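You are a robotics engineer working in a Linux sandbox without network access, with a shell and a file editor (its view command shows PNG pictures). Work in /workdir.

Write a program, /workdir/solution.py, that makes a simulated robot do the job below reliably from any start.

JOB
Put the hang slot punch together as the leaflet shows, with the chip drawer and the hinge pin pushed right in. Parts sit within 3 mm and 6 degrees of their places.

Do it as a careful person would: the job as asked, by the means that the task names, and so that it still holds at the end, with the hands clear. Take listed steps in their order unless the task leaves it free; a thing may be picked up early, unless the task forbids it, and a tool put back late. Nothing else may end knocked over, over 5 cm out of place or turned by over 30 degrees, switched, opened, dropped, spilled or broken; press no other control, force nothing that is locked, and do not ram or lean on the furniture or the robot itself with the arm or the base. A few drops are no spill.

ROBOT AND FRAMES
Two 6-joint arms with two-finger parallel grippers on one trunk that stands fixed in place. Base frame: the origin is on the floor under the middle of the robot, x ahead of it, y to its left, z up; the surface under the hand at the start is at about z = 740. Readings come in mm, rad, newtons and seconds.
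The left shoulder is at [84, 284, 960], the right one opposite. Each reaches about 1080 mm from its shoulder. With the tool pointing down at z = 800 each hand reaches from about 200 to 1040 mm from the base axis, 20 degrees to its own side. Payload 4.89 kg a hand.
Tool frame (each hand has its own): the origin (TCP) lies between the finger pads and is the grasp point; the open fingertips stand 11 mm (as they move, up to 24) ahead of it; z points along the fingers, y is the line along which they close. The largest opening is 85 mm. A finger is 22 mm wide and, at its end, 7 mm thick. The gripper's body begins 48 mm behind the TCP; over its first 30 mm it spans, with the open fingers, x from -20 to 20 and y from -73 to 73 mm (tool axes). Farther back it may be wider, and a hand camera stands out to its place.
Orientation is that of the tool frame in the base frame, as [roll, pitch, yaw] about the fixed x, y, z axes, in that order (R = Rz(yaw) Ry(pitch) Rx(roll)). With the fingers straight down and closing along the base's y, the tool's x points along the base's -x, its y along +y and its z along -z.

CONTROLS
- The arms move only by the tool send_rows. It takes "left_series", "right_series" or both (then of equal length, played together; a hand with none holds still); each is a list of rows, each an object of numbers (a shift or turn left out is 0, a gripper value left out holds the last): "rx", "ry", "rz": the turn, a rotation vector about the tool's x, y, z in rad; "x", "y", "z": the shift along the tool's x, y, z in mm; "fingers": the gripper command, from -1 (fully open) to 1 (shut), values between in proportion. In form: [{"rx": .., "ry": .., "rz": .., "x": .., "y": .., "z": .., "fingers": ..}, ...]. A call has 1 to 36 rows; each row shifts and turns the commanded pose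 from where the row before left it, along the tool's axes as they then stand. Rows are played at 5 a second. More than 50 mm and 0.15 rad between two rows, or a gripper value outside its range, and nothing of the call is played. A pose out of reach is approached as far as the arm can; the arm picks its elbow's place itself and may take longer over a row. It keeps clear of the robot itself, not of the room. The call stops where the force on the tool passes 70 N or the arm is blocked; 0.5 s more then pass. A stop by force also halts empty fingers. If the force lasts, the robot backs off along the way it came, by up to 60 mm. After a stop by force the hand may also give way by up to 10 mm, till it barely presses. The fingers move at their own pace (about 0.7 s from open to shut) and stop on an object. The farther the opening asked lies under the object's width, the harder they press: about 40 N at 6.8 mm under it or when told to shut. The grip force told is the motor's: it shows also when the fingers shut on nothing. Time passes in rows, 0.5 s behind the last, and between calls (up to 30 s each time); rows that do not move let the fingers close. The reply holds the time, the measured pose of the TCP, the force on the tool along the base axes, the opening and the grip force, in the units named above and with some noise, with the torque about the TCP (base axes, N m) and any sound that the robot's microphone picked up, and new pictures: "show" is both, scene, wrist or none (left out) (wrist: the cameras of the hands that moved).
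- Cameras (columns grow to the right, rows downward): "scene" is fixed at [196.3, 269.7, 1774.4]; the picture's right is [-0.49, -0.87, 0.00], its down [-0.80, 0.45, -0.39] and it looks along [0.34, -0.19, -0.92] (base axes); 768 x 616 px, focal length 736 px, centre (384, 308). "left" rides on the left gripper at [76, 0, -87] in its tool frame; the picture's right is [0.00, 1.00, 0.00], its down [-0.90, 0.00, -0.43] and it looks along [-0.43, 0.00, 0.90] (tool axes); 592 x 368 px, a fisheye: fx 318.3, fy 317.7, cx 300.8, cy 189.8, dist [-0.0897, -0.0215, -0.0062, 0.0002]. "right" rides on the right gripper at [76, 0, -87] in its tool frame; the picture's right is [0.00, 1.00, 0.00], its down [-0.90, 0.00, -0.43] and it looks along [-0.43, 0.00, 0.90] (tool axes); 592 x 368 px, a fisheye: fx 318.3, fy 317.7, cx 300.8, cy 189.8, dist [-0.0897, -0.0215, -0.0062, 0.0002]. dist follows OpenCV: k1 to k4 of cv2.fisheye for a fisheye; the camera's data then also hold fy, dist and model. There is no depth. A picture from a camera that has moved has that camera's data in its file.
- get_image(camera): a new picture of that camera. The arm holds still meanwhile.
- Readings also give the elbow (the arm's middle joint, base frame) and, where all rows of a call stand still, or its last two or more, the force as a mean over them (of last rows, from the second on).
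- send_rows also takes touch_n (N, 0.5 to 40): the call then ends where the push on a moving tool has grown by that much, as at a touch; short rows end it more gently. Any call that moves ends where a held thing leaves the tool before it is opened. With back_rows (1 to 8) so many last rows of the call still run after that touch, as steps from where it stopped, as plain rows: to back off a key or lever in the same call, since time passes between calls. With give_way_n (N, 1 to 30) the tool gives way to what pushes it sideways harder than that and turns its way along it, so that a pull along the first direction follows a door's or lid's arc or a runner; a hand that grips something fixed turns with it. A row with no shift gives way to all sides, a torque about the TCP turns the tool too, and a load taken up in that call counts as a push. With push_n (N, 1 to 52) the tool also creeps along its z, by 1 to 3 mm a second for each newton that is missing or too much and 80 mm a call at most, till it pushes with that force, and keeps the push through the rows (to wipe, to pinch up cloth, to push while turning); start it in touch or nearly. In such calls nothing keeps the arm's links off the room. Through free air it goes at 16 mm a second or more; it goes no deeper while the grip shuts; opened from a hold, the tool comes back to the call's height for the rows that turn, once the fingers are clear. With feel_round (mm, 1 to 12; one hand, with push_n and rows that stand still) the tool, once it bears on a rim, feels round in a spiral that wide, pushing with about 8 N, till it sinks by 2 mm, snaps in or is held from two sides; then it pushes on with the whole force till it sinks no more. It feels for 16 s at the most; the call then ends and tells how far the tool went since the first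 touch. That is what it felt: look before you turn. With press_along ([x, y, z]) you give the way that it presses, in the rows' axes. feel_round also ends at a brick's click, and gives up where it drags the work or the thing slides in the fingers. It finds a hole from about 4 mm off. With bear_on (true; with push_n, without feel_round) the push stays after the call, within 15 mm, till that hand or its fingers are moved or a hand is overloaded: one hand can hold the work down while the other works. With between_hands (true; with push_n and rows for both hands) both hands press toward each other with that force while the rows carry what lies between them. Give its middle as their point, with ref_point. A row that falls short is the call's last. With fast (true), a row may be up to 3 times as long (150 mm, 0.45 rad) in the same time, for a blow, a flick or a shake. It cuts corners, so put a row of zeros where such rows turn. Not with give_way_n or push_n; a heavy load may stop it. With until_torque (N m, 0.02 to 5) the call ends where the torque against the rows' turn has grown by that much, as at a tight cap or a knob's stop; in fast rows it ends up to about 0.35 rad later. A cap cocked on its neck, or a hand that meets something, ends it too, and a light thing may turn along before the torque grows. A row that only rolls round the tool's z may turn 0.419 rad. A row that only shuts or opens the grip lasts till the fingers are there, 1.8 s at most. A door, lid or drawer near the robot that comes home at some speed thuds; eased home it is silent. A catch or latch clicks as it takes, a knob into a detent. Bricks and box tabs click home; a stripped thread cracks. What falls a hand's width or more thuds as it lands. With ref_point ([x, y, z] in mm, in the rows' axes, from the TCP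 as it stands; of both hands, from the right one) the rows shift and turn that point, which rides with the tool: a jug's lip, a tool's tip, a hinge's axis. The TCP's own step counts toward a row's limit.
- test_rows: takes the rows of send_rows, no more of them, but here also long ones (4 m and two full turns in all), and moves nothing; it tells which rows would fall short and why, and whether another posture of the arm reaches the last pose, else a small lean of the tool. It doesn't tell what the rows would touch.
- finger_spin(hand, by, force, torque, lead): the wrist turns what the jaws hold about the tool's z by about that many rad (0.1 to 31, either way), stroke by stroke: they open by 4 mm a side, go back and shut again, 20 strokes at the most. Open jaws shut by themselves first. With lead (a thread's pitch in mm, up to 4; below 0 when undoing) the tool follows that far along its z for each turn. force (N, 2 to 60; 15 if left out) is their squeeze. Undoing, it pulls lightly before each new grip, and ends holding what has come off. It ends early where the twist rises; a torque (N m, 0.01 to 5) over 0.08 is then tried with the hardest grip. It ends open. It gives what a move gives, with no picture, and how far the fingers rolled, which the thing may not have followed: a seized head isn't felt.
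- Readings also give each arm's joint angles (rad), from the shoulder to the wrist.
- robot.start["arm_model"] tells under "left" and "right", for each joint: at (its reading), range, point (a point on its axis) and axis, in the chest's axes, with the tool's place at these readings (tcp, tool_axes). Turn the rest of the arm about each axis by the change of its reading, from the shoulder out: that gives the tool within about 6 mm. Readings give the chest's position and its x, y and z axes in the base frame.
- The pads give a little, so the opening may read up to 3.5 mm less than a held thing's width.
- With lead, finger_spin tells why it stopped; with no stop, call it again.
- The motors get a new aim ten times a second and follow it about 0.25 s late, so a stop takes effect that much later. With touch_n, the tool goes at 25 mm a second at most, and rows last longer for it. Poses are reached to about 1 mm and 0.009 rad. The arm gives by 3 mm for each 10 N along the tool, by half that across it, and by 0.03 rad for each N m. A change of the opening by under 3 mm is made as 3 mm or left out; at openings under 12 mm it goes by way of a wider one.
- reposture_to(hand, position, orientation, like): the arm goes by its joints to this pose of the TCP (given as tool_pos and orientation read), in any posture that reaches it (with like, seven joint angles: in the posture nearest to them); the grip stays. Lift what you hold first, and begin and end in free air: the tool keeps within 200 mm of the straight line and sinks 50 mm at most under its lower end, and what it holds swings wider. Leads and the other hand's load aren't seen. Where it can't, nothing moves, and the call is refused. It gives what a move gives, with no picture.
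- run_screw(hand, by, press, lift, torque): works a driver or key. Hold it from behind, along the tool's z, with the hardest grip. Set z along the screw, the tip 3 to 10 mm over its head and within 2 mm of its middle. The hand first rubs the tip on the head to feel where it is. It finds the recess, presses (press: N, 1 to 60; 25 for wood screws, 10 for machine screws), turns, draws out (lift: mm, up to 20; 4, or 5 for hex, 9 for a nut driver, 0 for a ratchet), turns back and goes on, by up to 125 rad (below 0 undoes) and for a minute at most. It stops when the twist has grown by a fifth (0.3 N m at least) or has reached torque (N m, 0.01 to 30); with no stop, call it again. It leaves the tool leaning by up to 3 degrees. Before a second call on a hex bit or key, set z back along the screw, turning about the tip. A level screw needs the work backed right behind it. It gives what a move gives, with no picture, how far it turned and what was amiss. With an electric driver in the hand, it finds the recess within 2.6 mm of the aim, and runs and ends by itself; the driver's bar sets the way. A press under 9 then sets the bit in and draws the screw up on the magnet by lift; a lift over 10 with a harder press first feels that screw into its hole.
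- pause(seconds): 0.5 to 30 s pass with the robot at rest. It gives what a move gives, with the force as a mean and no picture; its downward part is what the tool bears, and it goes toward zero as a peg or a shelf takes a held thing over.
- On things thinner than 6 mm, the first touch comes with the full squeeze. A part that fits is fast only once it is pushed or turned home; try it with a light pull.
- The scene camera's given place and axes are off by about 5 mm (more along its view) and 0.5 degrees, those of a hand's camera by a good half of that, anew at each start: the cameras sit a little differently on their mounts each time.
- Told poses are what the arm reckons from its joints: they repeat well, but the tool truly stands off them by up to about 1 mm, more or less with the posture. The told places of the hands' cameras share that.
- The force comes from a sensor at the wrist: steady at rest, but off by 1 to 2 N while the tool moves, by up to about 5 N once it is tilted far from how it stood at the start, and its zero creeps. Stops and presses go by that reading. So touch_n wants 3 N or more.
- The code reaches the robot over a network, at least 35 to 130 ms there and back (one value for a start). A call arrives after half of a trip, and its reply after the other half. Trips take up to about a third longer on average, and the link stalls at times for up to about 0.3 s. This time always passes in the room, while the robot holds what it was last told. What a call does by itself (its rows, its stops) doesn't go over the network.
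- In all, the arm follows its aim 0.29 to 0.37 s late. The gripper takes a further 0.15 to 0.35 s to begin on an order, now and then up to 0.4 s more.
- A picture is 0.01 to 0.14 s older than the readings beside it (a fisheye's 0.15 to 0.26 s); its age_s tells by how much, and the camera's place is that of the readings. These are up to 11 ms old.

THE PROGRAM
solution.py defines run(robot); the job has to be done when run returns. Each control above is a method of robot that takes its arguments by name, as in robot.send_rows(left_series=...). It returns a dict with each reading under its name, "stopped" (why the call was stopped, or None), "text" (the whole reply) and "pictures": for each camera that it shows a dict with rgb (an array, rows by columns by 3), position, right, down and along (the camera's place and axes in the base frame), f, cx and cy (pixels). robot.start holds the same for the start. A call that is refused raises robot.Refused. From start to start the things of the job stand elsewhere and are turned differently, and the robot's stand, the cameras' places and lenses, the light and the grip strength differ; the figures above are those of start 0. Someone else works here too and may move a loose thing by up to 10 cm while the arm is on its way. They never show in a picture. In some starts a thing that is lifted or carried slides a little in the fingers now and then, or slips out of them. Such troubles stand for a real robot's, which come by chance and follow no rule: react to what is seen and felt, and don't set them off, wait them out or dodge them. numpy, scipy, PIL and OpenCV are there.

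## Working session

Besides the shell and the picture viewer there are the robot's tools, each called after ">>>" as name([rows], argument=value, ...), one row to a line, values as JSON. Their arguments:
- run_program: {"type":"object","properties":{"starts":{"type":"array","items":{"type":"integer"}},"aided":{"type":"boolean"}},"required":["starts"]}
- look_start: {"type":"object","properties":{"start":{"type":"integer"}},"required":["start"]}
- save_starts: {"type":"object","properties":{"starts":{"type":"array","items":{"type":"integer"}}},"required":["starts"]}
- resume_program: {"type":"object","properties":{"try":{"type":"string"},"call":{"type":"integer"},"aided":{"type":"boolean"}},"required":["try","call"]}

Start 0 reads:
t: 0.0
left_tool_pos: [606.8, 382.3, 1054.0]
left_orientation: [-3.141, 0.0, -3.14]
left_wrist_force: [0.0, 0.0, 0.0]
left_moment: [0.0, 0.0, 0.0]
left_grip_width: 85.2
left_grip_force: 0.1
left_joint angles: [-0.178, 0.115, 0.0, 1.676, 1.792, 1.571, -0.176]
left_elbow: [109.0, 421.9, 1382.1]
right_tool_pos: [549.6, -107.8, 1092.8]
right_orientation: [3.14, 0.0, -3.14]
right_wrist_force: [0.0, 0.0, 0.0]
right_moment: [0.0, 0.0, 0.0]
right_grip_width: 85.2
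right_grip_force: 0.0
right_joint angles: [0.333, 0.176, 0.0, 1.504, 1.682, 1.571, 0.333]
right_elbow: [129.1, -389.1, 1378.1]
chest position: [-0.2, 0.0, 960.1]
chest axes: [[1.0, 0.0004, 0.0], [-0.0004, 1.0, 0.0], [0.0, 0.0, 1.0]]
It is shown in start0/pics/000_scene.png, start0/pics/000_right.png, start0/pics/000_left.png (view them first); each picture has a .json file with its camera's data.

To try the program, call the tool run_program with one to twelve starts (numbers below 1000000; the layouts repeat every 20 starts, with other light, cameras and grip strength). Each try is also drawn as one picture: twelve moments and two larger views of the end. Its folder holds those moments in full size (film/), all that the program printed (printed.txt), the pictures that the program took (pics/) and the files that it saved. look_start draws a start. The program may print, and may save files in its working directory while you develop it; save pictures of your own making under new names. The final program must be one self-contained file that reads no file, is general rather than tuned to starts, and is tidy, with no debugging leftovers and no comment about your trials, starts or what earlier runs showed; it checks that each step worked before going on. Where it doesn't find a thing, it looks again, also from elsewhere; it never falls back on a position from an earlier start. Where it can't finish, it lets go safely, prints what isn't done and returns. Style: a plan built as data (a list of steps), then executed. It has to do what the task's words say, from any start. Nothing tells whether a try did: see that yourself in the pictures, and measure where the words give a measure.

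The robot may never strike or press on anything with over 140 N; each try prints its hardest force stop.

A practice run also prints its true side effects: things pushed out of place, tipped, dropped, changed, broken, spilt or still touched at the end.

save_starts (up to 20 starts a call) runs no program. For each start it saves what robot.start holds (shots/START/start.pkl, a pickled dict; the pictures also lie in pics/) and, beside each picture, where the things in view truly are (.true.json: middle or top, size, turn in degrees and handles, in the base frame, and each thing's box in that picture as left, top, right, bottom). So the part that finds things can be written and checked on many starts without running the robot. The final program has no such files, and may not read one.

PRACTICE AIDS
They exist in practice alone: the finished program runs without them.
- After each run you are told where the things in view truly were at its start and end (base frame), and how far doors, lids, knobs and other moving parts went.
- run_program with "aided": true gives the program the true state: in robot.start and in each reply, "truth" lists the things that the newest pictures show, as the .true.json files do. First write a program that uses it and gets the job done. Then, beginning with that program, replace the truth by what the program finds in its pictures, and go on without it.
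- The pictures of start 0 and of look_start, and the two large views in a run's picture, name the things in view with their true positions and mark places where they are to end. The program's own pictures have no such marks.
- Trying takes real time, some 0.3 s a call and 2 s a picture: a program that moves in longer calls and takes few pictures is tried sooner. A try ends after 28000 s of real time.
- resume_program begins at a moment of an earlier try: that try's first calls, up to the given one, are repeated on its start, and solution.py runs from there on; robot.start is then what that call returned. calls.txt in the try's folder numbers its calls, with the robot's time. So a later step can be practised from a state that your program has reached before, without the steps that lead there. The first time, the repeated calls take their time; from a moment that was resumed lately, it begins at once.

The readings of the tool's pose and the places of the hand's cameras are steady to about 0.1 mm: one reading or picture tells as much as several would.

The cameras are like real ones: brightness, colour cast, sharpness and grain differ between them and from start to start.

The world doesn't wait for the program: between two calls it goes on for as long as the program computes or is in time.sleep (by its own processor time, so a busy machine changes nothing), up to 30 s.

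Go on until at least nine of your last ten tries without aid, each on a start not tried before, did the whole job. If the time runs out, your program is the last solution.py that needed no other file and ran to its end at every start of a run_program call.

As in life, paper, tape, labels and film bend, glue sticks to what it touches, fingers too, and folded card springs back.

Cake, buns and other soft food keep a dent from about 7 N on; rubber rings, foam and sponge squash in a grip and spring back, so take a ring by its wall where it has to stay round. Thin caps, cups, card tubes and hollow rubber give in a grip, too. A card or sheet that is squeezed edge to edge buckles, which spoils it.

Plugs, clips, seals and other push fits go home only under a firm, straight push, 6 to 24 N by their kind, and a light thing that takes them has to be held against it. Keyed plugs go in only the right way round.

```bash
cd /workdir; ls -laR . | head -50; cat start0/pics/*.json; nproc; free -g; python3 -c "import numpy, scipy, cv2, PIL; print(numpy.__version__, scipy.__version__, cv2.__version__, PIL.__version__)"
```

```text
.:
total 16
drwxr-xr-x  4 agent agent 4096 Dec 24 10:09 .
drwxr-xr-x 22 root  root  4096 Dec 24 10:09 ..
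drwxr-xr-x  2 agent agent 4096 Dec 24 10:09 pics
drwxr-xr-x  3 agent agent 4096 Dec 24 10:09 start0

./pics:
total 8
drwxr-xr-x 2 agent agent 4096 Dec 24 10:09 .
drwxr-xr-x 4 agent agent 4096 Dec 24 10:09 ..

./start0:
total 12
drwxr-xr-x 3 agent agent 4096 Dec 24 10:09 .
drwxr-xr-x 4 agent agent 4096 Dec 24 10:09 ..
drwxr-xr-x 2 agent agent 4096 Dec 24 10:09 pics

./start0/pics:
total 1292
drwxr-xr-x 2 agent agent   4096 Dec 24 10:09 .
drwxr-xr-x 3 agent agent   4096 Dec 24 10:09 ..
-rw-r--r-- 1 agent agent    271 Jan  1  1970 000_left.json
-rw-r--r-- 1 agent agent 269050 Jan  1  1970 000_left.png
-rw-r--r-- 1 agent agent    271 Jan  1  1970 000_right.json
-rw-r--r-- 1 agent agent 294902 Jan  1  1970 000_right.png
-rw-r--r-- 1 agent agent    195 Jan  1  1970 000_scene.json
-rw-r--r-- 1 agent agent 734935 Jan  1  1970 000_scene.png
{"position": [530.5, 382.1, 1140.3], "right": [-0.0005, 1.0, 0.0001], "down": [0.9024, 0.0004, 0.4309], "along": [0.4309, 0.0003, -0.9024], "f": 318.3, "cx": 300.8, "cy": 189.8, "fy": 317.7, "dist": [-0.0897, -0.0215, -0.0062, 0.0002], "model": "fisheye", "age_s": 0.204}{"position": [472.7, -107.2, 1179.8], "right": [-0.0013, 1.0, 0.001], "down": [0.9022, 0.0007, 0.4314], "along": [0.4314, 0.0014, -0.9022], "f": 318.3, "cx": 300.8, "cy": 189.8, "fy": 317.7, "dist": [-0.0897, -0.0215, -0.0062, 0.0002], "model": "fisheye", "age_s": 0.191}{"position": [196.3, 269.7, 1774.4], "right": [-0.4884, -0.8726, 0.0], "down": [-0.8024, 0.4491, -0.393], "along": [0.3429, -0.192, -0.9195], "f": 736.2, "cx": 384.0, "cy": 308.0, "age_s": 0.046}2
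               total        used        free      shared  buff/cache   available
Mem:               3           0           3           0           0           3
Swap:              0           0           0
2.3.5 1.16.1 4.12.0 12.3.0
```

View /workdir/start0/pics/000_scene.png

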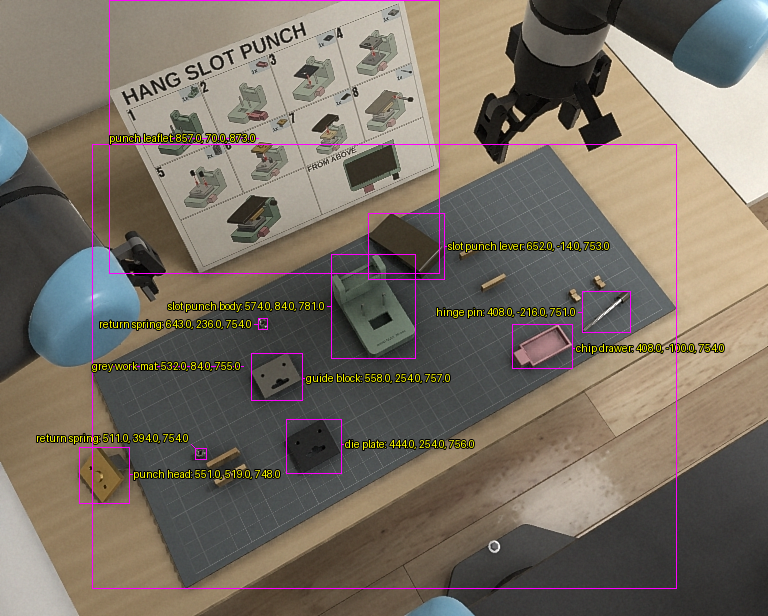

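View /workdir/start0/pics/000_right.png

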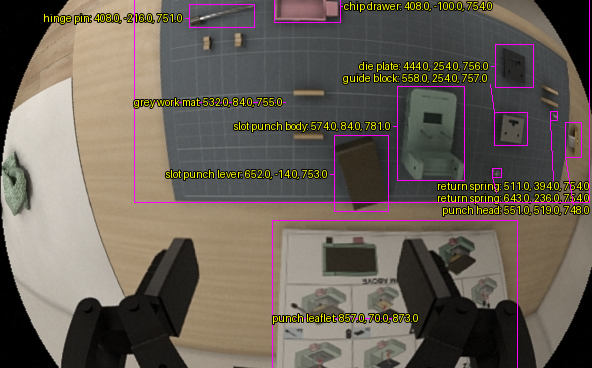

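View /workdir/start0/pics/000_left.png

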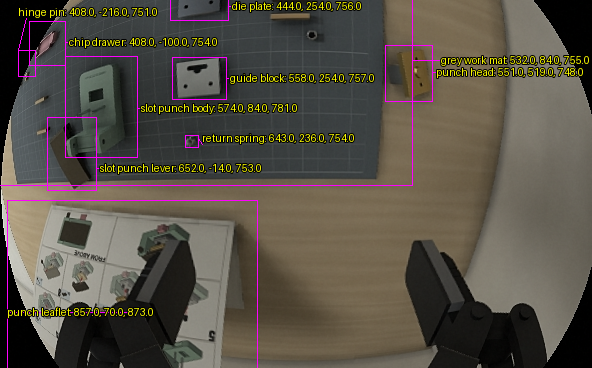

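>>> save_starts(starts=[0,1,2,3,4,5,6,7,8,9,10,11,12,13,14,15,16,17,18,19])

```text
shots/0: start.pkl, pics/000_scene.true.json, pics/000_right.true.json, pics/000_left.true.json
shots/1: start.pkl, pics/000_scene.true.json, pics/000_right.true.json, pics/000_left.true.json
shots/2: start.pkl, pics/000_scene.true.json, pics/000_right.true.json, pics/000_left.true.json
shots/3: start.pkl, pics/000_scene.true.json, pics/000_right.true.json, pics/000_left.true.json
shots/4: start.pkl, pics/000_scene.true.json, pics/000_right.true.json, pics/000_left.true.json
shots/5: start.pkl, pics/000_scene.true.json, pics/000_right.true.json, pics/000_left.true.json
shots/6: start.pkl, pics/000_scene.true.json, pics/000_right.true.json, pics/000_left.true.json
shots/7: start.pkl, pics/000_scene.true.json, pics/000_right.true.json, pics/000_left.true.json
shots/8: start.pkl, pics/000_scene.true.json, pics/000_right.true.json, pics/000_left.true.json
shots/9: start.pkl, pics/000_scene.true.json, pics/000_right.true.json, pics/000_left.true.json
shots/10: start.pkl, pics/000_scene.true.json, pics/000_right.true.json, pics/000_left.true.json
shots/11: start.pkl, pics/000_scene.true.json, pics/000_right.true.json, pics/000_left.true.json
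shots/12: start.pkl, pics/000_scene.true.json, pics/000_right.true.json, pics/000_left.true.json
shots/13: start.pkl, pics/000_scene.true.json, pics/000_right.true.json, pics/000_left.true.json
shots/14: start.pkl, pics/000_scene.true.json, pics/000_right.true.json, pics/000_left.true.json
shots/15: start.pkl, pics/000_scene.true.json, pics/000_right.true.json, pics/000_left.true.json
shots/16: start.pkl, pics/000_scene.true.json, pics/000_right.true.json, pics/000_left.true.json
shots/17: start.pkl, pics/000_scene.true.json, pics/000_right.true.json, pics/000_left.true.json
shots/18: start.pkl, pics/000_scene.true.json, pics/000_right.true.json, pics/000_left.true.json
shots/19: start.pkl, pics/000_scene.true.json, pics/000_right.true.json, pics/000_left.true.json
```

```bash
cd /workdir; ls -R shots/0; cat shots/0/pics/000_scene.true.json; echo; python3 -c "
import pickle
d=pickle.load(open('shots/0/start.pkl','rb'))
for k,v in d.items():
    if k=='pictures':
        for c,p in v.items():
            print(c,{a:(b if a!='rgb' else b.shape) for a,b in p.items()})
    else: print(k,repr(v))
"
```

```text
shots/0:
pics
start.pkl

shots/0/pics:
000_left.json
000_left.png
000_left.true.json
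000_right.json
000_right.png
000_right.true.json
000_scene.json
000_scene.png
000_scene.true.json
{"time_s": 0.0, "things": [{"name": "chip drawer", "centre": [408.0, -100.0, 754.0], "size": [83.0, 37.0, 17.0], "yaw": 89.0, "tilt": 0, "foot_top_z": [746.0, 763.0], "box": [512, 324, 572, 368]}, {"name": "die plate", "centre": [444.0, 254.0, 756.0], "size": [57.0, 54.0, 4.0], "yaw": -90.0, "tilt": 0, "foot_top_z": [754.0, 758.0], "box": [286, 419, 341, 473]}, {"name": "guide block", "centre": [558.0, 254.0, 757.0], "size": [57.0, 46.0, 10.0], "yaw": -90.0, "tilt": 0, "foot_top_z": [752.0, 762.0], "box": [251, 353, 302, 400]}, {"name": "return spring", "centre": [511.0, 394.0, 754.0], "size": [12.0, 12.0, 16.0], "yaw": 81.0, "tilt": 0, "foot_top_z": [746.0, 762.0], "box": [195, 448, 206, 459]}, {"name": "return spring", "centre": [643.0, 236.0, 754.0], "size": [12.0, 12.0, 16.0], "yaw": -48.0, "tilt": 0, "foot_top_z": [746.0, 762.0], "box": [258, 318, 267, 329]}, {"name": "punch head", "centre": [551.0, 519.0, 748.0], "size": [57.0, 48.0, 36.0], "yaw": 13.0, "tilt": 33, "foot_top_z": [721.0, 776.0], "box": [79, 447, 129, 503]}, {"name": "slot punch lever", "centre": [652.0, -14.0, 753.0], "size": [56.0, 108.0, 25.0], "yaw": 109.0, "tilt": 8, "foot_top_z": [733.0, 773.0], "box": [368, 213, 444, 279]}, {"name": "hinge pin", "centre": [408.0, -216.0, 751.0], "size": [91.0, 14.0, 14.0], "yaw": -80.0, "tilt": 3, "foot_top_z": [742.0, 761.0], "box": [582, 291, 630, 332]}, {"name": "slot punch body", "centre": [574.0, 84.0, 781.0], "size": [76.0, 118.0, 70.0], "yaw": -90.0, "tilt": 0, "foot_top_z": [746.0, 816.0], "box": [331, 254, 415, 358]}, {"name": "grey work mat", "centre": [532.0, 84.0, 755.0], "size": [800.0, 340.0, 31.0], "yaw": -90.0, "tilt": 0, "foot_top_z": [740.0, 771.0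], "box": [92, 144, 676, 588]}, {"name": "punch leaflet", "centre": [857.0, 70.0, 873.0], "size": [420.0, 193.0, 265.0], "yaw": -92.0, "tilt": 0, "foot_top_z": [740.0, 1005.0], "box": [109, 0, 439, 273]}]}
stopped None
text 't: 0.0\nleft_tool_pos: [606.8, 382.3, 1054.0]\nleft_orientation: [-3.141, 0.0, -3.14]\nleft_wrist_force: [0.0, 0.0, 0.0]\nleft_moment: [0.0, 0.0, 0.0]\nleft_grip_width: 85.2\nleft_grip_force: 0.1\nleft_joint angles: [-0.178, 0.115, 0.0, 1.676, 1.792, 1.571, -0.176]\nleft_elbow: [109.0, 421.9, 1382.1]\nright_tool_pos: [549.6, -107.8, 1092.8]\nright_orientation: [3.14, 0.0, -3.14]\nright_wrist_force: [0.0, 0.0, 0.0]\nright_moment: [0.0, 0.0, 0.0]\nright_grip_width: 85.2\nright_grip_force: 0.0\nright_joint angles: [0.333, 0.176, 0.0, 1.504, 1.682, 1.571, 0.333]\nright_elbow: [129.1, -389.1, 1378.1]\nchest position: [-0.2, 0.0, 960.1]\nchest axes: [[1.0, 0.0004, 0.0], [-0.0004, 1.0, 0.0], [0.0, 0.0, 1.0]]'
t 0.0
left_tool_pos [606.8, 382.3, 1054.0]
left_orientation [-3.141, 0.0, -3.14]
left_wrist_force [0.0, 0.0, 0.0]
left_moment [0.0, 0.0, 0.0]
left_grip_width 85.2
left_grip_force 0.1
left_joint angles [-0.178, 0.115, 0.0, 1.676, 1.792, 1.571, -0.176]
left_elbow [109.0, 421.9, 1382.1]
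right_tool_pos [549.6, -107.8, 1092.8]
right_orientation [3.14, 0.0, -3.14]
right_wrist_force [0.0, 0.0, 0.0]
right_moment [0.0, 0.0, 0.0]
right_grip_width 85.2
right_grip_force 0.0
right_joint angles [0.333, 0.176, 0.0, 1.504, 1.682, 1.571, 0.333]
right_elbow [129.1, -389.1, 1378.1]
chest position [-0.2, 0.0, 960.1]
chest axes [[1.0, 0.0004, 0.0], [-0.0004, 1.0, 0.0], [0.0, 0.0, 1.0]]
scene {'position': array([ 196.3,  269.7, 1774.4]), 'right': array([-0.4884, -0.8726,  0.    ]), 'down': array([-0.8024,  0.4491, -0.393 ]), 'along': array([ 0.3429, -0.192 , -0.9195]), 'f': 736.2, 'cx': 384.0, 'cy': 308.0, 'age_s': 0.046, 'rgb': (616, 768, 3)}
right {'position': array([ 472.7, -107.2, 1179.8]), 'right': array([-0.0013,  1.    ,  0.001 ]), 'down': array([9.022e-01, 7.000e-04, 4.314e-01]), 'along': array([ 0.4314,  0.0014, -0.9022]), 'f': 318.3, 'cx': 300.8, 'cy': 189.8, 'fy': 317.7, 'dist': array([-0.0897, -0.0215, -0.0062,  0.0002]), 'model': 'fisheye', 'age_s': 0.191, 'rgb': (368, 592, 3)}
left {'position': array([ 530.5,  382.1, 1140.3]), 'right': array([-5.e-04,  1.e+00,  1.e-04]), 'down': array([9.024e-01, 4.000e-04, 4.309e-01]), 'along': array([ 4.309e-01,  3.000e-04, -9.024e-01]), 'f': 318.3, 'cx': 300.8, 'cy': 189.8, 'fy': 317.7, 'dist': array([-0.0897, -0.0215, -0.0062,  0.0002]), 'model': 'fisheye', 'age_s': 0.204, 'rgb': (368, 592, 3)}
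arm_model {'left': {'at': [-0.1775, 0.11572, 0.0, 1.67604, 1.7921, 1.5708, -0.17698], 'range': [[-2.96706, 2.96706], [-1.65806, 1.95477], [0.0, 0.0], [0.03491, 2.86234], [-1.15192, 4.76475], [-2.96706, 2.96706], [-3.05433, 3.05433]], 'point': [[60.0, 420.0, 0.0], [84.4, 284.2, 0.0], [84.4, 284.2, 0.0], [109.6, 421.8, 422.2], [486.0, 489.3, 336.2], [508.4, 364.3, 336.2], [606.9, 381.9, 236.2]], 'axis': [[0.0, 0.0, -1.0], [-0.1765, 0.9843, 0.0], [0.0, 0.0, 0.0], [-0.1765, 0.9843, 0.0], [0.1765, -0.9843, 0.0], [0.9843, 0.1765, 0.0002], [-0.0002, 0.0, 1.0]], 'slides': [False, False, False, False, False, False, False], 'tcp': [606.9, 381.9, 94.2], 'tool_axes': [[-1.0, -0.0005, -0.0002], [-0.0005, 1.0, 0.0], [0.0002, 0.0, -1.0]]}, 'right': {'at': [0.33371, 0.17715, 0.0, 1.50517, 1.6832, 1.5701, 0.33249], 'range': [[-2.96706, 2.96706], [-1.65806, 1.95477], [0.0, 0.0], [0.03491, 2.86234], [-1.15192, 4.76475], [-2.96706, 2.96706], [-3.05433, 3.05433]], 'point': [[60.0, -420.0, 0.0], [14.8, -289.6, 0.0], [14.8, -289.6, 0.0], [128.4, -388.9, 418.4], [496.5, -261.2, 374.7], [454.9, -141.3, 374.7], [549.5, -108.4, 274.8]], 'axis': [[0.0, 0.0, 1.0], [-0.3276, 0.9448, 0.0], [0.0, 0.0, 0.0], [-0.3276, 0.9448, 0.0], [0.3276, -0.9448, 0.0], [-0.9448, -0.3276, -0.001], [0.0007, 0.001, -1.0]], 'slides': [False, False, False, False, False, False, False], 'tcp': [549.6, -108.3, 132.8], 'tool_axes': [[-1.0, -0.0012, -0.0007], [-0.0012, 1.0, 0.001], [0.0007, 0.001, -1.0]]}}
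```

```bash
cd /workdir; mkdir -p tmp; python3 -c "
import pickle, numpy as np, cv2
ims=[]
for s in range(20):
    d=pickle.load(open(f'shots/{s}/start.pkl','rb'))
    im=d['pictures']['scene']['rgb'].copy()
    cv2.putText(im,str(s),(10,30),0,1,(255,0,0),2)
    ims.append(im)
for k in range(5):
    g=np.vstack([np.hstack(ims[4*k:4*k+2]),np.hstack(ims[4*k+2:4*k+4])])
    cv2.imwrite(f'tmp/scenes{k}.png',g[:,:,::-1])
d=pickle.load(open(f'shots/0/start.pkl','rb'))
im=d['pictures']['scene']['rgb']
cv2.imwrite('tmp/leaf0.png',cv2.resize(im[0:280,100:450],None,fx=4,fy=4,interpolation=cv2.INTER_CUBIC)[:,:,::-1])
"
python3 -c "
import json
for s in range(20):
    d=json.load(open(f'/workdir/shots/{s}/pics/000_scene.true.json'))
    print('---',s)
    for t in d['things']:
        print('  ',t['name'].ljust(16),t['centre'],t['size'],t['yaw'],t['tilt'])
"
```

```text
--- 0
   chip drawer      [408.0, -100.0, 754.0] [83.0, 37.0, 17.0] 89.0 0
   die plate        [444.0, 254.0, 756.0] [57.0, 54.0, 4.0] -90.0 0
   guide block      [558.0, 254.0, 757.0] [57.0, 46.0, 10.0] -90.0 0
   return spring    [511.0, 394.0, 754.0] [12.0, 12.0, 16.0] 81.0 0
   return spring    [643.0, 236.0, 754.0] [12.0, 12.0, 16.0] -48.0 0
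   punch head       [551.0, 519.0, 748.0] [57.0, 48.0, 36.0] 13.0 33
   slot punch lever [652.0, -14.0, 753.0] [56.0, 108.0, 25.0] 109.0 8
   hinge pin        [408.0, -216.0, 751.0] [91.0, 14.0, 14.0] -80.0 3
   slot punch body  [574.0, 84.0, 781.0] [76.0, 118.0, 70.0] -90.0 0
   grey work mat    [532.0, 84.0, 755.0] [800.0, 340.0, 31.0] -90.0 0
   punch leaflet    [857.0, 70.0, 873.0] [420.0, 193.0, 265.0] -92.0 0
--- 1
   chip drawer      [319.0, -259.0, 754.0] [83.0, 37.0, 17.0] 151.0 0
   die plate        [394.0, 154.0, 756.0] [57.0, 54.0, 4.0] -90.0 0
   guide block      [508.0, 154.0, 757.0] [57.0, 46.0, 10.0] -90.0 0
   return spring    [348.0, 336.0, 754.0] [12.0, 12.0, 16.0] 14.0 0
   return spring    [550.0, 311.0, 754.0] [12.0, 12.0, 16.0] -172.0 0
   punch head       [574.0, 194.0, 754.0] [57.0, 48.0, 36.0] -175.0 33
   slot punch lever [374.0, 4.0, 753.0] [56.0, 108.0, 25.0] 118.0 8
   hinge pin        [513.0, -337.0, 751.0] [91.0, 14.0, 14.0] -106.0 3
   slot punch body  [524.0, -16.0, 781.0] [76.0, 118.0, 70.0] -90.0 0
   grey work mat    [482.0, -16.0, 755.0] [800.0, 340.0, 31.0] -90.0 0
   punch leaflet    [820.0, 39.0, 873.0] [420.0, 193.0, 265.0] -84.0 0
--- 2
   chip drawer      [491.0, -131.0, 754.0] [83.0, 37.0, 17.0] -8.0 0
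   die plate        [344.0, 154.0, 756.0] [57.0, 54.0, 4.0] -90.0 0
   guide block      [458.0, 154.0, 757.0] [57.0, 46.0, 10.0] -90.0 0
   return spring    [284.0, 255.0, 754.0] [12.0, 12.0, 16.0] -158.0 0
   return spring    [441.0, 84.0, 754.0] [12.0, 12.0, 16.0] 32.0 0
   punch head       [393.0, 352.0, 754.0] [57.0, 48.0, 36.0] -40.0 33
   slot punch lever [325.0, 5.0, 753.0] [56.0, 108.0, 25.0] 68.0 8
   hinge pin        [328.0, -135.0, 751.0] [91.0, 14.0, 14.0] -53.0 3
   punch leaflet    [758.0, -101.0, 873.0] [420.0, 193.0, 265.0] -79.0 0
   slot punch body  [474.0, -16.0, 781.0] [76.0, 118.0, 70.0] -90.0 0
   grey work mat    [432.0, -16.0, 755.0] [800.0, 340.0, 31.0] -90.0 0
--- 3
   chip drawer      [482.0, -210.0, 754.0] [83.0, 37.0, 17.0] -21.0 0
   die plate        [444.0, 154.0, 756.0] [57.0, 54.0, 4.0] -90.0 0
   guide block      [558.0, 154.0, 757.0] [57.0, 46.0, 10.0] -90.0 0
   return spring    [482.0, 369.0, 754.0] [12.0, 12.0, 16.0] -132.0 0
   return spring    [369.0, 50.0, 754.0] [12.0, 12.0, 16.0] -98.0 0
   punch head       [619.0, 79.0, 754.0] [57.0, 48.0, 36.0] -19.0 33
   slot punch lever [650.0, -131.0, 753.0] [56.0, 108.0, 25.0] -39.0 8
   hinge pin        [549.0, -321.0, 751.0] [91.0, 14.0, 14.0] -9.0 3
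   punch leaflet    [847.0, 45.0, 873.0] [420.0, 193.0, 265.0] -87.0 0
   slot punch body  [574.0, -16.0, 781.0] [76.0, 118.0, 70.0] -90.0 0
   grey work mat    [532.0, -16.0, 755.0] [800.0, 340.0, 31.0] -90.0 0
--- 4
   chip drawer      [336.0, -278.0, 754.0] [83.0, 37.0, 17.0] -167.0 0
   die plate        [394.0, 154.0, 756.0] [57.0, 54.0, 4.0] -90.0 0
   guide block      [508.0, 154.0, 757.0] [57.0, 46.0, 10.0] -90.0 0
   return spring    [434.0, -12.0, 754.0] [12.0, 12.0, 16.0] -171.0 0
   return spring    [365.0, 85.0, 754.0] [12.0, 12.0, 16.0] 9.0 0
   punch head       [375.0, 280.0, 754.0] [57.0, 48.0, 36.0] 124.0 33
   slot punch lever [314.0, -168.0, 753.0] [56.0, 108.0, 25.0] 6.0 8
   hinge pin        [553.0, -338.0, 751.0] [91.0, 14.0, 14.0] 178.0 9
   slot punch body  [524.0, -16.0, 781.0] [76.0, 118.0, 70.0] -90.0 0
   grey work mat    [482.0, -16.0, 755.0] [800.0, 340.0, 31.0] -90.0 0
   punch leaflet    [776.0, -81.0, 873.0] [420.0, 193.0, 265.0] -92.0 0
--- 5
   chip drawer      [496.0, -114.0, 754.0] [83.0, 37.0, 17.0] -116.0 0
   die plate        [494.0, 254.0, 756.0] [57.0, 54.0, 4.0] -90.0 0
   guide block      [608.0, 254.0, 757.0] [57.0, 46.0, 10.0] -90.0 0
   return spring    [418.0, 107.0, 754.0] [12.0, 12.0, 16.0] -39.0 0
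   return spring    [683.0, 382.0, 754.0] [12.0, 12.0, 16.0] -68.0 0
   punch head       [589.0, 492.0, 753.0] [57.0, 48.0, 36.0] -66.0 37
   slot punch lever [634.0, -120.0, 761.0] [56.0, 108.0, 25.0] 179.0 3
   hinge pin        [585.0, -268.0, 751.0] [91.0, 14.0, 14.0] 126.0 3
   slot punch body  [624.0, 84.0, 781.0] [76.0, 118.0, 70.0] -90.0 0
   grey work mat    [582.0, 84.0, 755.0] [800.0, 340.0, 31.0] -90.0 0
   punch leaflet    [901.0, 105.0, 873.0] [420.0, 193.0, 265.0] -86.0 0
--- 6
   chip drawer      [422.0, -22.0, 754.0] [83.0, 37.0, 17.0] 96.0 0
   die plate        [394.0, 254.0, 756.0] [57.0, 54.0, 4.0] -90.0 0
   guide block      [508.0, 254.0, 757.0] [57.0, 46.0, 10.0] -90.0 0
   return spring    [465.0, 256.0, 754.0] [12.0, 12.0, 16.0] 8.0 0
   return spring    [614.0, 143.0, 754.0] [12.0, 12.0, 16.0] -45.0 0
   punch head       [309.0, 191.0, 754.0] [57.0, 48.0, 36.0] -179.0 34
   slot punch lever [384.0, -332.0, 751.0] [56.0, 108.0, 25.0] -76.0 11
   hinge pin        [339.0, -111.0, 749.0] [91.0, 14.0, 14.0] 176.0 15
   punch leaflet    [787.0, 26.0, 873.0] [420.0, 193.0, 265.0] -85.0 0
   slot punch body  [524.0, 84.0, 781.0] [76.0, 118.0, 70.0] -90.0 0
   grey work mat    [482.0, 84.0, 755.0] [800.0, 340.0, 31.0] -90.0 0
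--- 7
   chip drawer      [532.0, -275.0, 754.0] [83.0, 37.0, 17.0] -60.0 0
   die plate        [444.0, 204.0, 756.0] [57.0, 54.0, 4.0] -90.0 0
   guide block      [558.0, 204.0, 757.0] [57.0, 46.0, 10.0] -90.0 0
   return spring    [671.0, 118.0, 754.0] [12.0, 12.0, 16.0] 32.0 0
   return spring    [533.0, 323.0, 754.0] [12.0, 12.0, 16.0] -61.0 0
   punch head       [356.0, 35.0, 752.0] [57.0, 48.0, 36.0] 105.0 41
   slot punch lever [444.0, -125.0, 753.0] [56.0, 108.0, 25.0] 147.0 8
   hinge pin        [473.0, -364.0, 749.0] [91.0, 14.0, 14.0] -89.0 3
   slot punch body  [574.0, 34.0, 781.0] [76.0, 118.0, 70.0] -90.0 0
   grey work mat    [532.0, 34.0, 755.0] [800.0, 340.0, 31.0] -90.0 0
   punch leaflet    [858.0, 119.0, 873.0] [420.0, 193.0, 265.0] -98.0 0
--- 8
   chip drawer      [394.0, -137.0, 754.0] [83.0, 37.0, 17.0] -144.0 0
   die plate        [344.0, 154.0, 756.0] [57.0, 54.0, 4.0] -90.0 0
   guide block      [458.0, 154.0, 757.0] [57.0, 46.0, 10.0] -90.0 0
   return spring    [264.0, 157.0, 754.0] [12.0, 12.0, 16.0] 43.0 0
   return spring    [372.0, 3.0, 754.0] [12.0, 12.0, 16.0] 100.0 0
   punch head       [581.0, 83.0, 754.0] [57.0, 48.0, 36.0] -131.0 33
   slot punch lever [563.0, -149.0, 753.0] [56.0, 108.0, 25.0] -171.0 8
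   hinge pin        [391.0, -284.0, 751.0] [91.0, 14.0, 14.0] 137.0 3
   punch leaflet    [759.0, 1.0, 873.0] [420.0, 193.0, 265.0] -95.0 0
   slot punch body  [474.0, -16.0, 781.0] [76.0, 118.0, 70.0] -90.0 0
   grey work mat    [432.0, -16.0, 755.0] [800.0, 340.0, 31.0] -90.0 0
--- 9
   chip drawer      [332.0, -86.0, 754.0] [83.0, 37.0, 17.0] 69.0 0
   die plate        [344.0, 204.0, 756.0] [57.0, 54.0, 4.0] -90.0 0
   guide block      [458.0, 204.0, 757.0] [57.0, 46.0, 10.0] -90.0 0
   return spring    [381.0, 368.0, 754.0] [12.0, 12.0, 16.0] -164.0 0
   return spring    [304.0, 292.0, 754.0] [12.0, 12.0, 16.0] -117.0 0
   punch head       [461.0, 418.0, 754.0] [57.0, 48.0, 36.0] -92.0 33
   slot punch lever [457.0, -250.0, 753.0] [56.0, 108.0, 25.0] -75.0 8
   hinge pin        [289.0, -330.0, 751.0] [91.0, 14.0, 14.0] 43.0 3
   slot punch body  [474.0, 34.0, 781.0] [76.0, 118.0, 70.0] -90.0 0
   punch leaflet    [759.0, 18.0, 873.0] [420.0, 193.0, 265.0] -96.0 0
   grey work mat    [432.0, 34.0, 755.0] [800.0, 340.0, 31.0] -90.0 0
--- 10
   chip drawer      [405.0, -147.0, 754.0] [83.0, 37.0, 17.0] -140.0 0
   die plate        [444.0, 254.0, 756.0] [57.0, 54.0, 4.0] -90.0 0
   guide block      [558.0, 254.0, 757.0] [57.0, 46.0, 10.0] -90.0 0
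   return spring    [541.0, 428.0, 754.0] [12.0, 12.0, 16.0] 107.0 0
   return spring    [576.0, 186.0, 754.0] [12.0, 12.0, 16.0] 128.0 0
   punch head       [450.0, 387.0, 765.0] [57.0, 48.0, 36.0] -79.0 4
   slot punch lever [442.0, -337.0, 750.0] [56.0, 108.0, 25.0] 1.0 12
   hinge pin        [602.0, -200.0, 751.0] [91.0, 14.0, 14.0] -116.0 9
   slot punch body  [574.0, 84.0, 781.0] [76.0, 118.0, 70.0] -90.0 0
   grey work mat    [532.0, 84.0, 755.0] [800.0, 340.0, 31.0] -90.0 0
   punch leaflet    [867.0, 19.0, 873.0] [420.0, 193.0, 265.0] -103.0 0
--- 11
   chip drawer      [411.0, -112.0, 754.0] [83.0, 37.0, 17.0] 4.0 0
   die plate        [444.0, 154.0, 756.0] [57.0, 54.0, 4.0] -90.0 0
   guide block      [558.0, 154.0, 757.0] [57.0, 46.0, 10.0] -90.0 0
   return spring    [441.0, 55.0, 754.0] [12.0, 12.0, 16.0] 132.0 0
   return spring    [532.0, 397.0, 745.0] [12.0, 12.0, 16.0] 0.0 90
   punch head       [604.0, 280.0, 754.0] [57.0, 48.0, 36.0] -104.0 33
   slot punch lever [652.0, 119.0, 753.0] [56.0, 108.0, 25.0] 36.0 8
   hinge pin        [468.0, -176.0, 751.0] [91.0, 14.0, 14.0] 30.0 3
   punch leaflet    [832.0, -39.0, 873.0] [420.0, 193.0, 265.0] -91.0 0
   slot punch body  [574.0, -16.0, 781.0] [76.0, 118.0, 70.0] -90.0 0
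   grey work mat    [532.0, -16.0, 755.0] [800.0, 340.0, 31.0] -90.0 0
--- 12
   chip drawer      [344.0, -182.0, 754.0] [83.0, 37.0, 17.0] -97.0 0
   die plate        [394.0, 254.0, 756.0] [57.0, 54.0, 4.0] -90.0 0
   guide block      [508.0, 254.0, 757.0] [57.0, 46.0, 10.0] -90.0 0
   return spring    [419.0, 162.0, 754.0] [12.0, 12.0, 16.0] 27.0 0
   return spring    [375.0, 383.0, 754.0] [12.0, 12.0, 16.0] -71.0 0
   punch head       [545.0, 411.0, 754.0] [57.0, 48.0, 36.0] -47.0 33
   slot punch lever [495.0, -184.0, 753.0] [56.0, 108.0, 25.0] 75.0 8
   hinge pin        [500.0, -281.0, 751.0] [91.0, 14.0, 14.0] -179.0 3
   slot punch body  [524.0, 84.0, 781.0] [76.0, 118.0, 70.0] -90.0 0
   grey work mat    [482.0, 84.0, 755.0] [800.0, 340.0, 31.0] -90.0 0
   punch leaflet    [800.0, 169.0, 873.0] [420.0, 193.0, 265.0] -94.0 0
--- 13
   chip drawer      [584.0, -304.0, 754.0] [83.0, 37.0, 17.0] -6.0 0
   die plate        [444.0, 154.0, 756.0] [57.0, 54.0, 4.0] -90.0 0
   guide block      [558.0, 154.0, 757.0] [57.0, 46.0, 10.0] -90.0 0
   return spring    [650.0, 261.0, 754.0] [12.0, 12.0, 16.0] -63.0 0
   return spring    [447.0, 213.0, 754.0] [12.0, 12.0, 16.0] -101.0 0
   punch head       [544.0, 342.0, 754.0] [57.0, 48.0, 36.0] -123.0 33
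   slot punch lever [412.0, -64.0, 753.0] [56.0, 108.0, 25.0] 83.0 8
   hinge pin        [426.0, -421.0, 749.0] [91.0, 14.0, 14.0] 169.0 134
   punch leaflet    [823.0, -100.0, 873.0] [420.0, 193.0, 265.0] -90.0 0
   slot punch body  [574.0, -16.0, 781.0] [76.0, 118.0, 70.0] -90.0 0
   grey work mat    [532.0, -16.0, 755.0] [800.0, 340.0, 31.0] -90.0 0
--- 14
   chip drawer      [227.0, -140.0, 754.0] [83.0, 37.0, 17.0] 142.0 0
   die plate        [294.0, 154.0, 756.0] [57.0, 54.0, 4.0] -90.0 0
   guide block      [408.0, 154.0, 757.0] [57.0, 46.0, 10.0] -90.0 0
   return spring    [385.0, 76.0, 754.0] [12.0, 12.0, 16.0] 53.0 0
   return spring    [415.0, 336.0, 754.0] [12.0, 12.0, 16.0] 66.0 0
   punch head       [480.0, 277.0, 754.0] [57.0, 48.0, 36.0] -28.0 33
   slot punch lever [506.0, -211.0, 753.0] [56.0, 108.0, 25.0] 124.0 8
   hinge pin        [376.0, -232.0, 751.0] [91.0, 14.0, 14.0] -16.0 3
   punch leaflet    [709.0, -87.0, 873.0] [420.0, 193.0, 265.0] -84.0 0
   slot punch body  [424.0, -16.0, 781.0] [76.0, 118.0, 70.0] -90.0 0
   grey work mat    [382.0, -16.0, 755.0] [800.0, 340.0, 31.0] -90.0 0
--- 15
   chip drawer      [309.0, -214.0, 754.0] [83.0, 37.0, 17.0] -119.0 11
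   die plate        [394.0, 204.0, 756.0] [57.0, 54.0, 4.0] -90.0 0
   guide block      [508.0, 204.0, 757.0] [57.0, 46.0, 10.0] -90.0 0
   return spring    [492.0, 328.0, 754.0] [12.0, 12.0, 16.0] 47.0 0
   return spring    [446.0, 379.0, 754.0] [12.0, 12.0, 16.0] 119.0 0
   punch head       [391.0, 76.0, 754.0] [57.0, 48.0, 36.0] 9.0 33
   slot punch lever [387.0, -332.0, 753.0] [56.0, 108.0, 25.0] 94.0 8
   hinge pin        [497.0, -258.0, 751.0] [91.0, 14.0, 14.0] 168.0 3
   slot punch body  [524.0, 34.0, 781.0] [76.0, 118.0, 70.0] -90.0 0
   punch leaflet    [812.0, -1.0, 873.0] [420.0, 193.0, 265.0] -84.0 0
   grey work mat    [482.0, 34.0, 755.0] [800.0, 340.0, 31.0] -90.0 0
--- 16
   chip drawer      [493.0, -232.0, 754.0] [83.0, 37.0, 17.0] -88.0 0
   die plate        [444.0, 154.0, 756.0] [57.0, 54.0, 4.0] -90.0 0
   guide block      [558.0, 154.0, 757.0] [57.0, 46.0, 10.0] -90.0 0
   return spring    [418.0, 210.0, 754.0] [12.0, 12.0, 16.0] -1.0 0
   return spring    [660.0, 251.0, 754.0] [12.0, 12.0, 16.0] 7.0 0
   punch head       [500.0, 401.0, 751.0] [57.0, 48.0, 36.0] -142.0 25
   slot punch lever [527.0, -128.0, 753.0] [56.0, 108.0, 25.0] -112.0 8
   hinge pin        [452.0, -392.0, 751.0] [91.0, 14.0, 14.0] -21.0 3
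   slot punch body  [574.0, -16.0, 781.0] [76.0, 118.0, 70.0] -90.0 0
   punch leaflet    [860.0, 47.0, 873.0] [420.0, 193.0, 265.0] -97.0 0
   grey work mat    [532.0, -16.0, 755.0] [800.0, 340.0, 31.0] -90.0 0
--- 17
   chip drawer      [383.0, -155.0, 754.0] [83.0, 37.0, 17.0] 75.0 0
   die plate        [444.0, 304.0, 756.0] [57.0, 54.0, 4.0] -90.0 0
   guide block      [558.0, 304.0, 757.0] [57.0, 46.0, 10.0] -90.0 0
   return spring    [464.0, 193.0, 754.0] [12.0, 12.0, 16.0] -117.0 0
   return spring    [384.0, 296.0, 754.0] [12.0, 12.0, 16.0] 180.0 0
   punch head       [650.0, 441.0, 754.0] [57.0, 48.0, 36.0] -65.0 33
   slot punch lever [481.0, -273.0, 752.0] [56.0, 108.0, 25.0] 85.0 12
   hinge pin        [522.0, -194.0, 751.0] [91.0, 14.0, 14.0] -168.0 3
   slot punch body  [574.0, 134.0, 781.0] [76.0, 118.0, 70.0] -90.0 0
   grey work mat    [532.0, 134.0, 755.0] [800.0, 340.0, 31.0] -90.0 0
--- 18
   chip drawer      [396.0, -199.0, 754.0] [83.0, 37.0, 17.0] -17.0 0
   die plate        [444.0, 154.0, 756.0] [57.0, 54.0, 4.0] -90.0 0
   guide block      [558.0, 154.0, 757.0] [57.0, 46.0, 10.0] -90.0 0
   return spring    [499.0, 125.0, 754.0] [12.0, 12.0, 16.0] 115.0 0
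   return spring    [603.0, 136.0, 754.0] [12.0, 12.0, 16.0] 22.0 0
   punch head       [624.0, 331.0, 754.0] [57.0, 48.0, 36.0] -31.0 33
   slot punch lever [512.0, -401.0, 753.0] [56.0, 108.0, 25.0] 63.0 8
   hinge pin        [488.0, -291.0, 751.0] [91.0, 14.0, 14.0] 17.0 9
   slot punch body  [574.0, -16.0, 781.0] [76.0, 118.0, 70.0] -90.0 0
   grey work mat    [532.0, -16.0, 755.0] [800.0, 340.0, 31.0] -90.0 0
   punch leaflet    [845.0, -48.0, 873.0] [420.0, 193.0, 265.0] -91.0 0
--- 19
   chip drawer      [526.0, -185.0, 754.0] [83.0, 37.0, 17.0] 108.0 0
   die plate        [344.0, 254.0, 756.0] [57.0, 54.0, 4.0] -90.0 0
   guide block      [458.0, 254.0, 757.0] [57.0, 46.0, 10.0] -90.0 0
   return spring    [510.0, 391.0, 754.0] [12.0, 12.0, 16.0] 132.0 0
   return spring    [526.0, 431.0, 754.0] [12.0, 12.0, 16.0] -136.0 0
   punch head       [327.0, 62.0, 754.0] [57.0, 48.0, 36.0] -102.0 33
   slot punch lever [320.0, -58.0, 753.0] [56.0, 108.0, 25.0] 54.0 8
   hinge pin        [304.0, -309.0, 751.0] [91.0, 14.0, 14.0] 3.0 3
   slot punch body  [474.0, 84.0, 781.0] [76.0, 118.0, 70.0] -90.0 0
   punch leaflet    [761.0, 64.0, 873.0] [420.0, 193.0, 265.0] -91.0 0
   grey work mat    [432.0, 84.0, 755.0] [800.0, 340.0, 31.0] -90.0 0
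```

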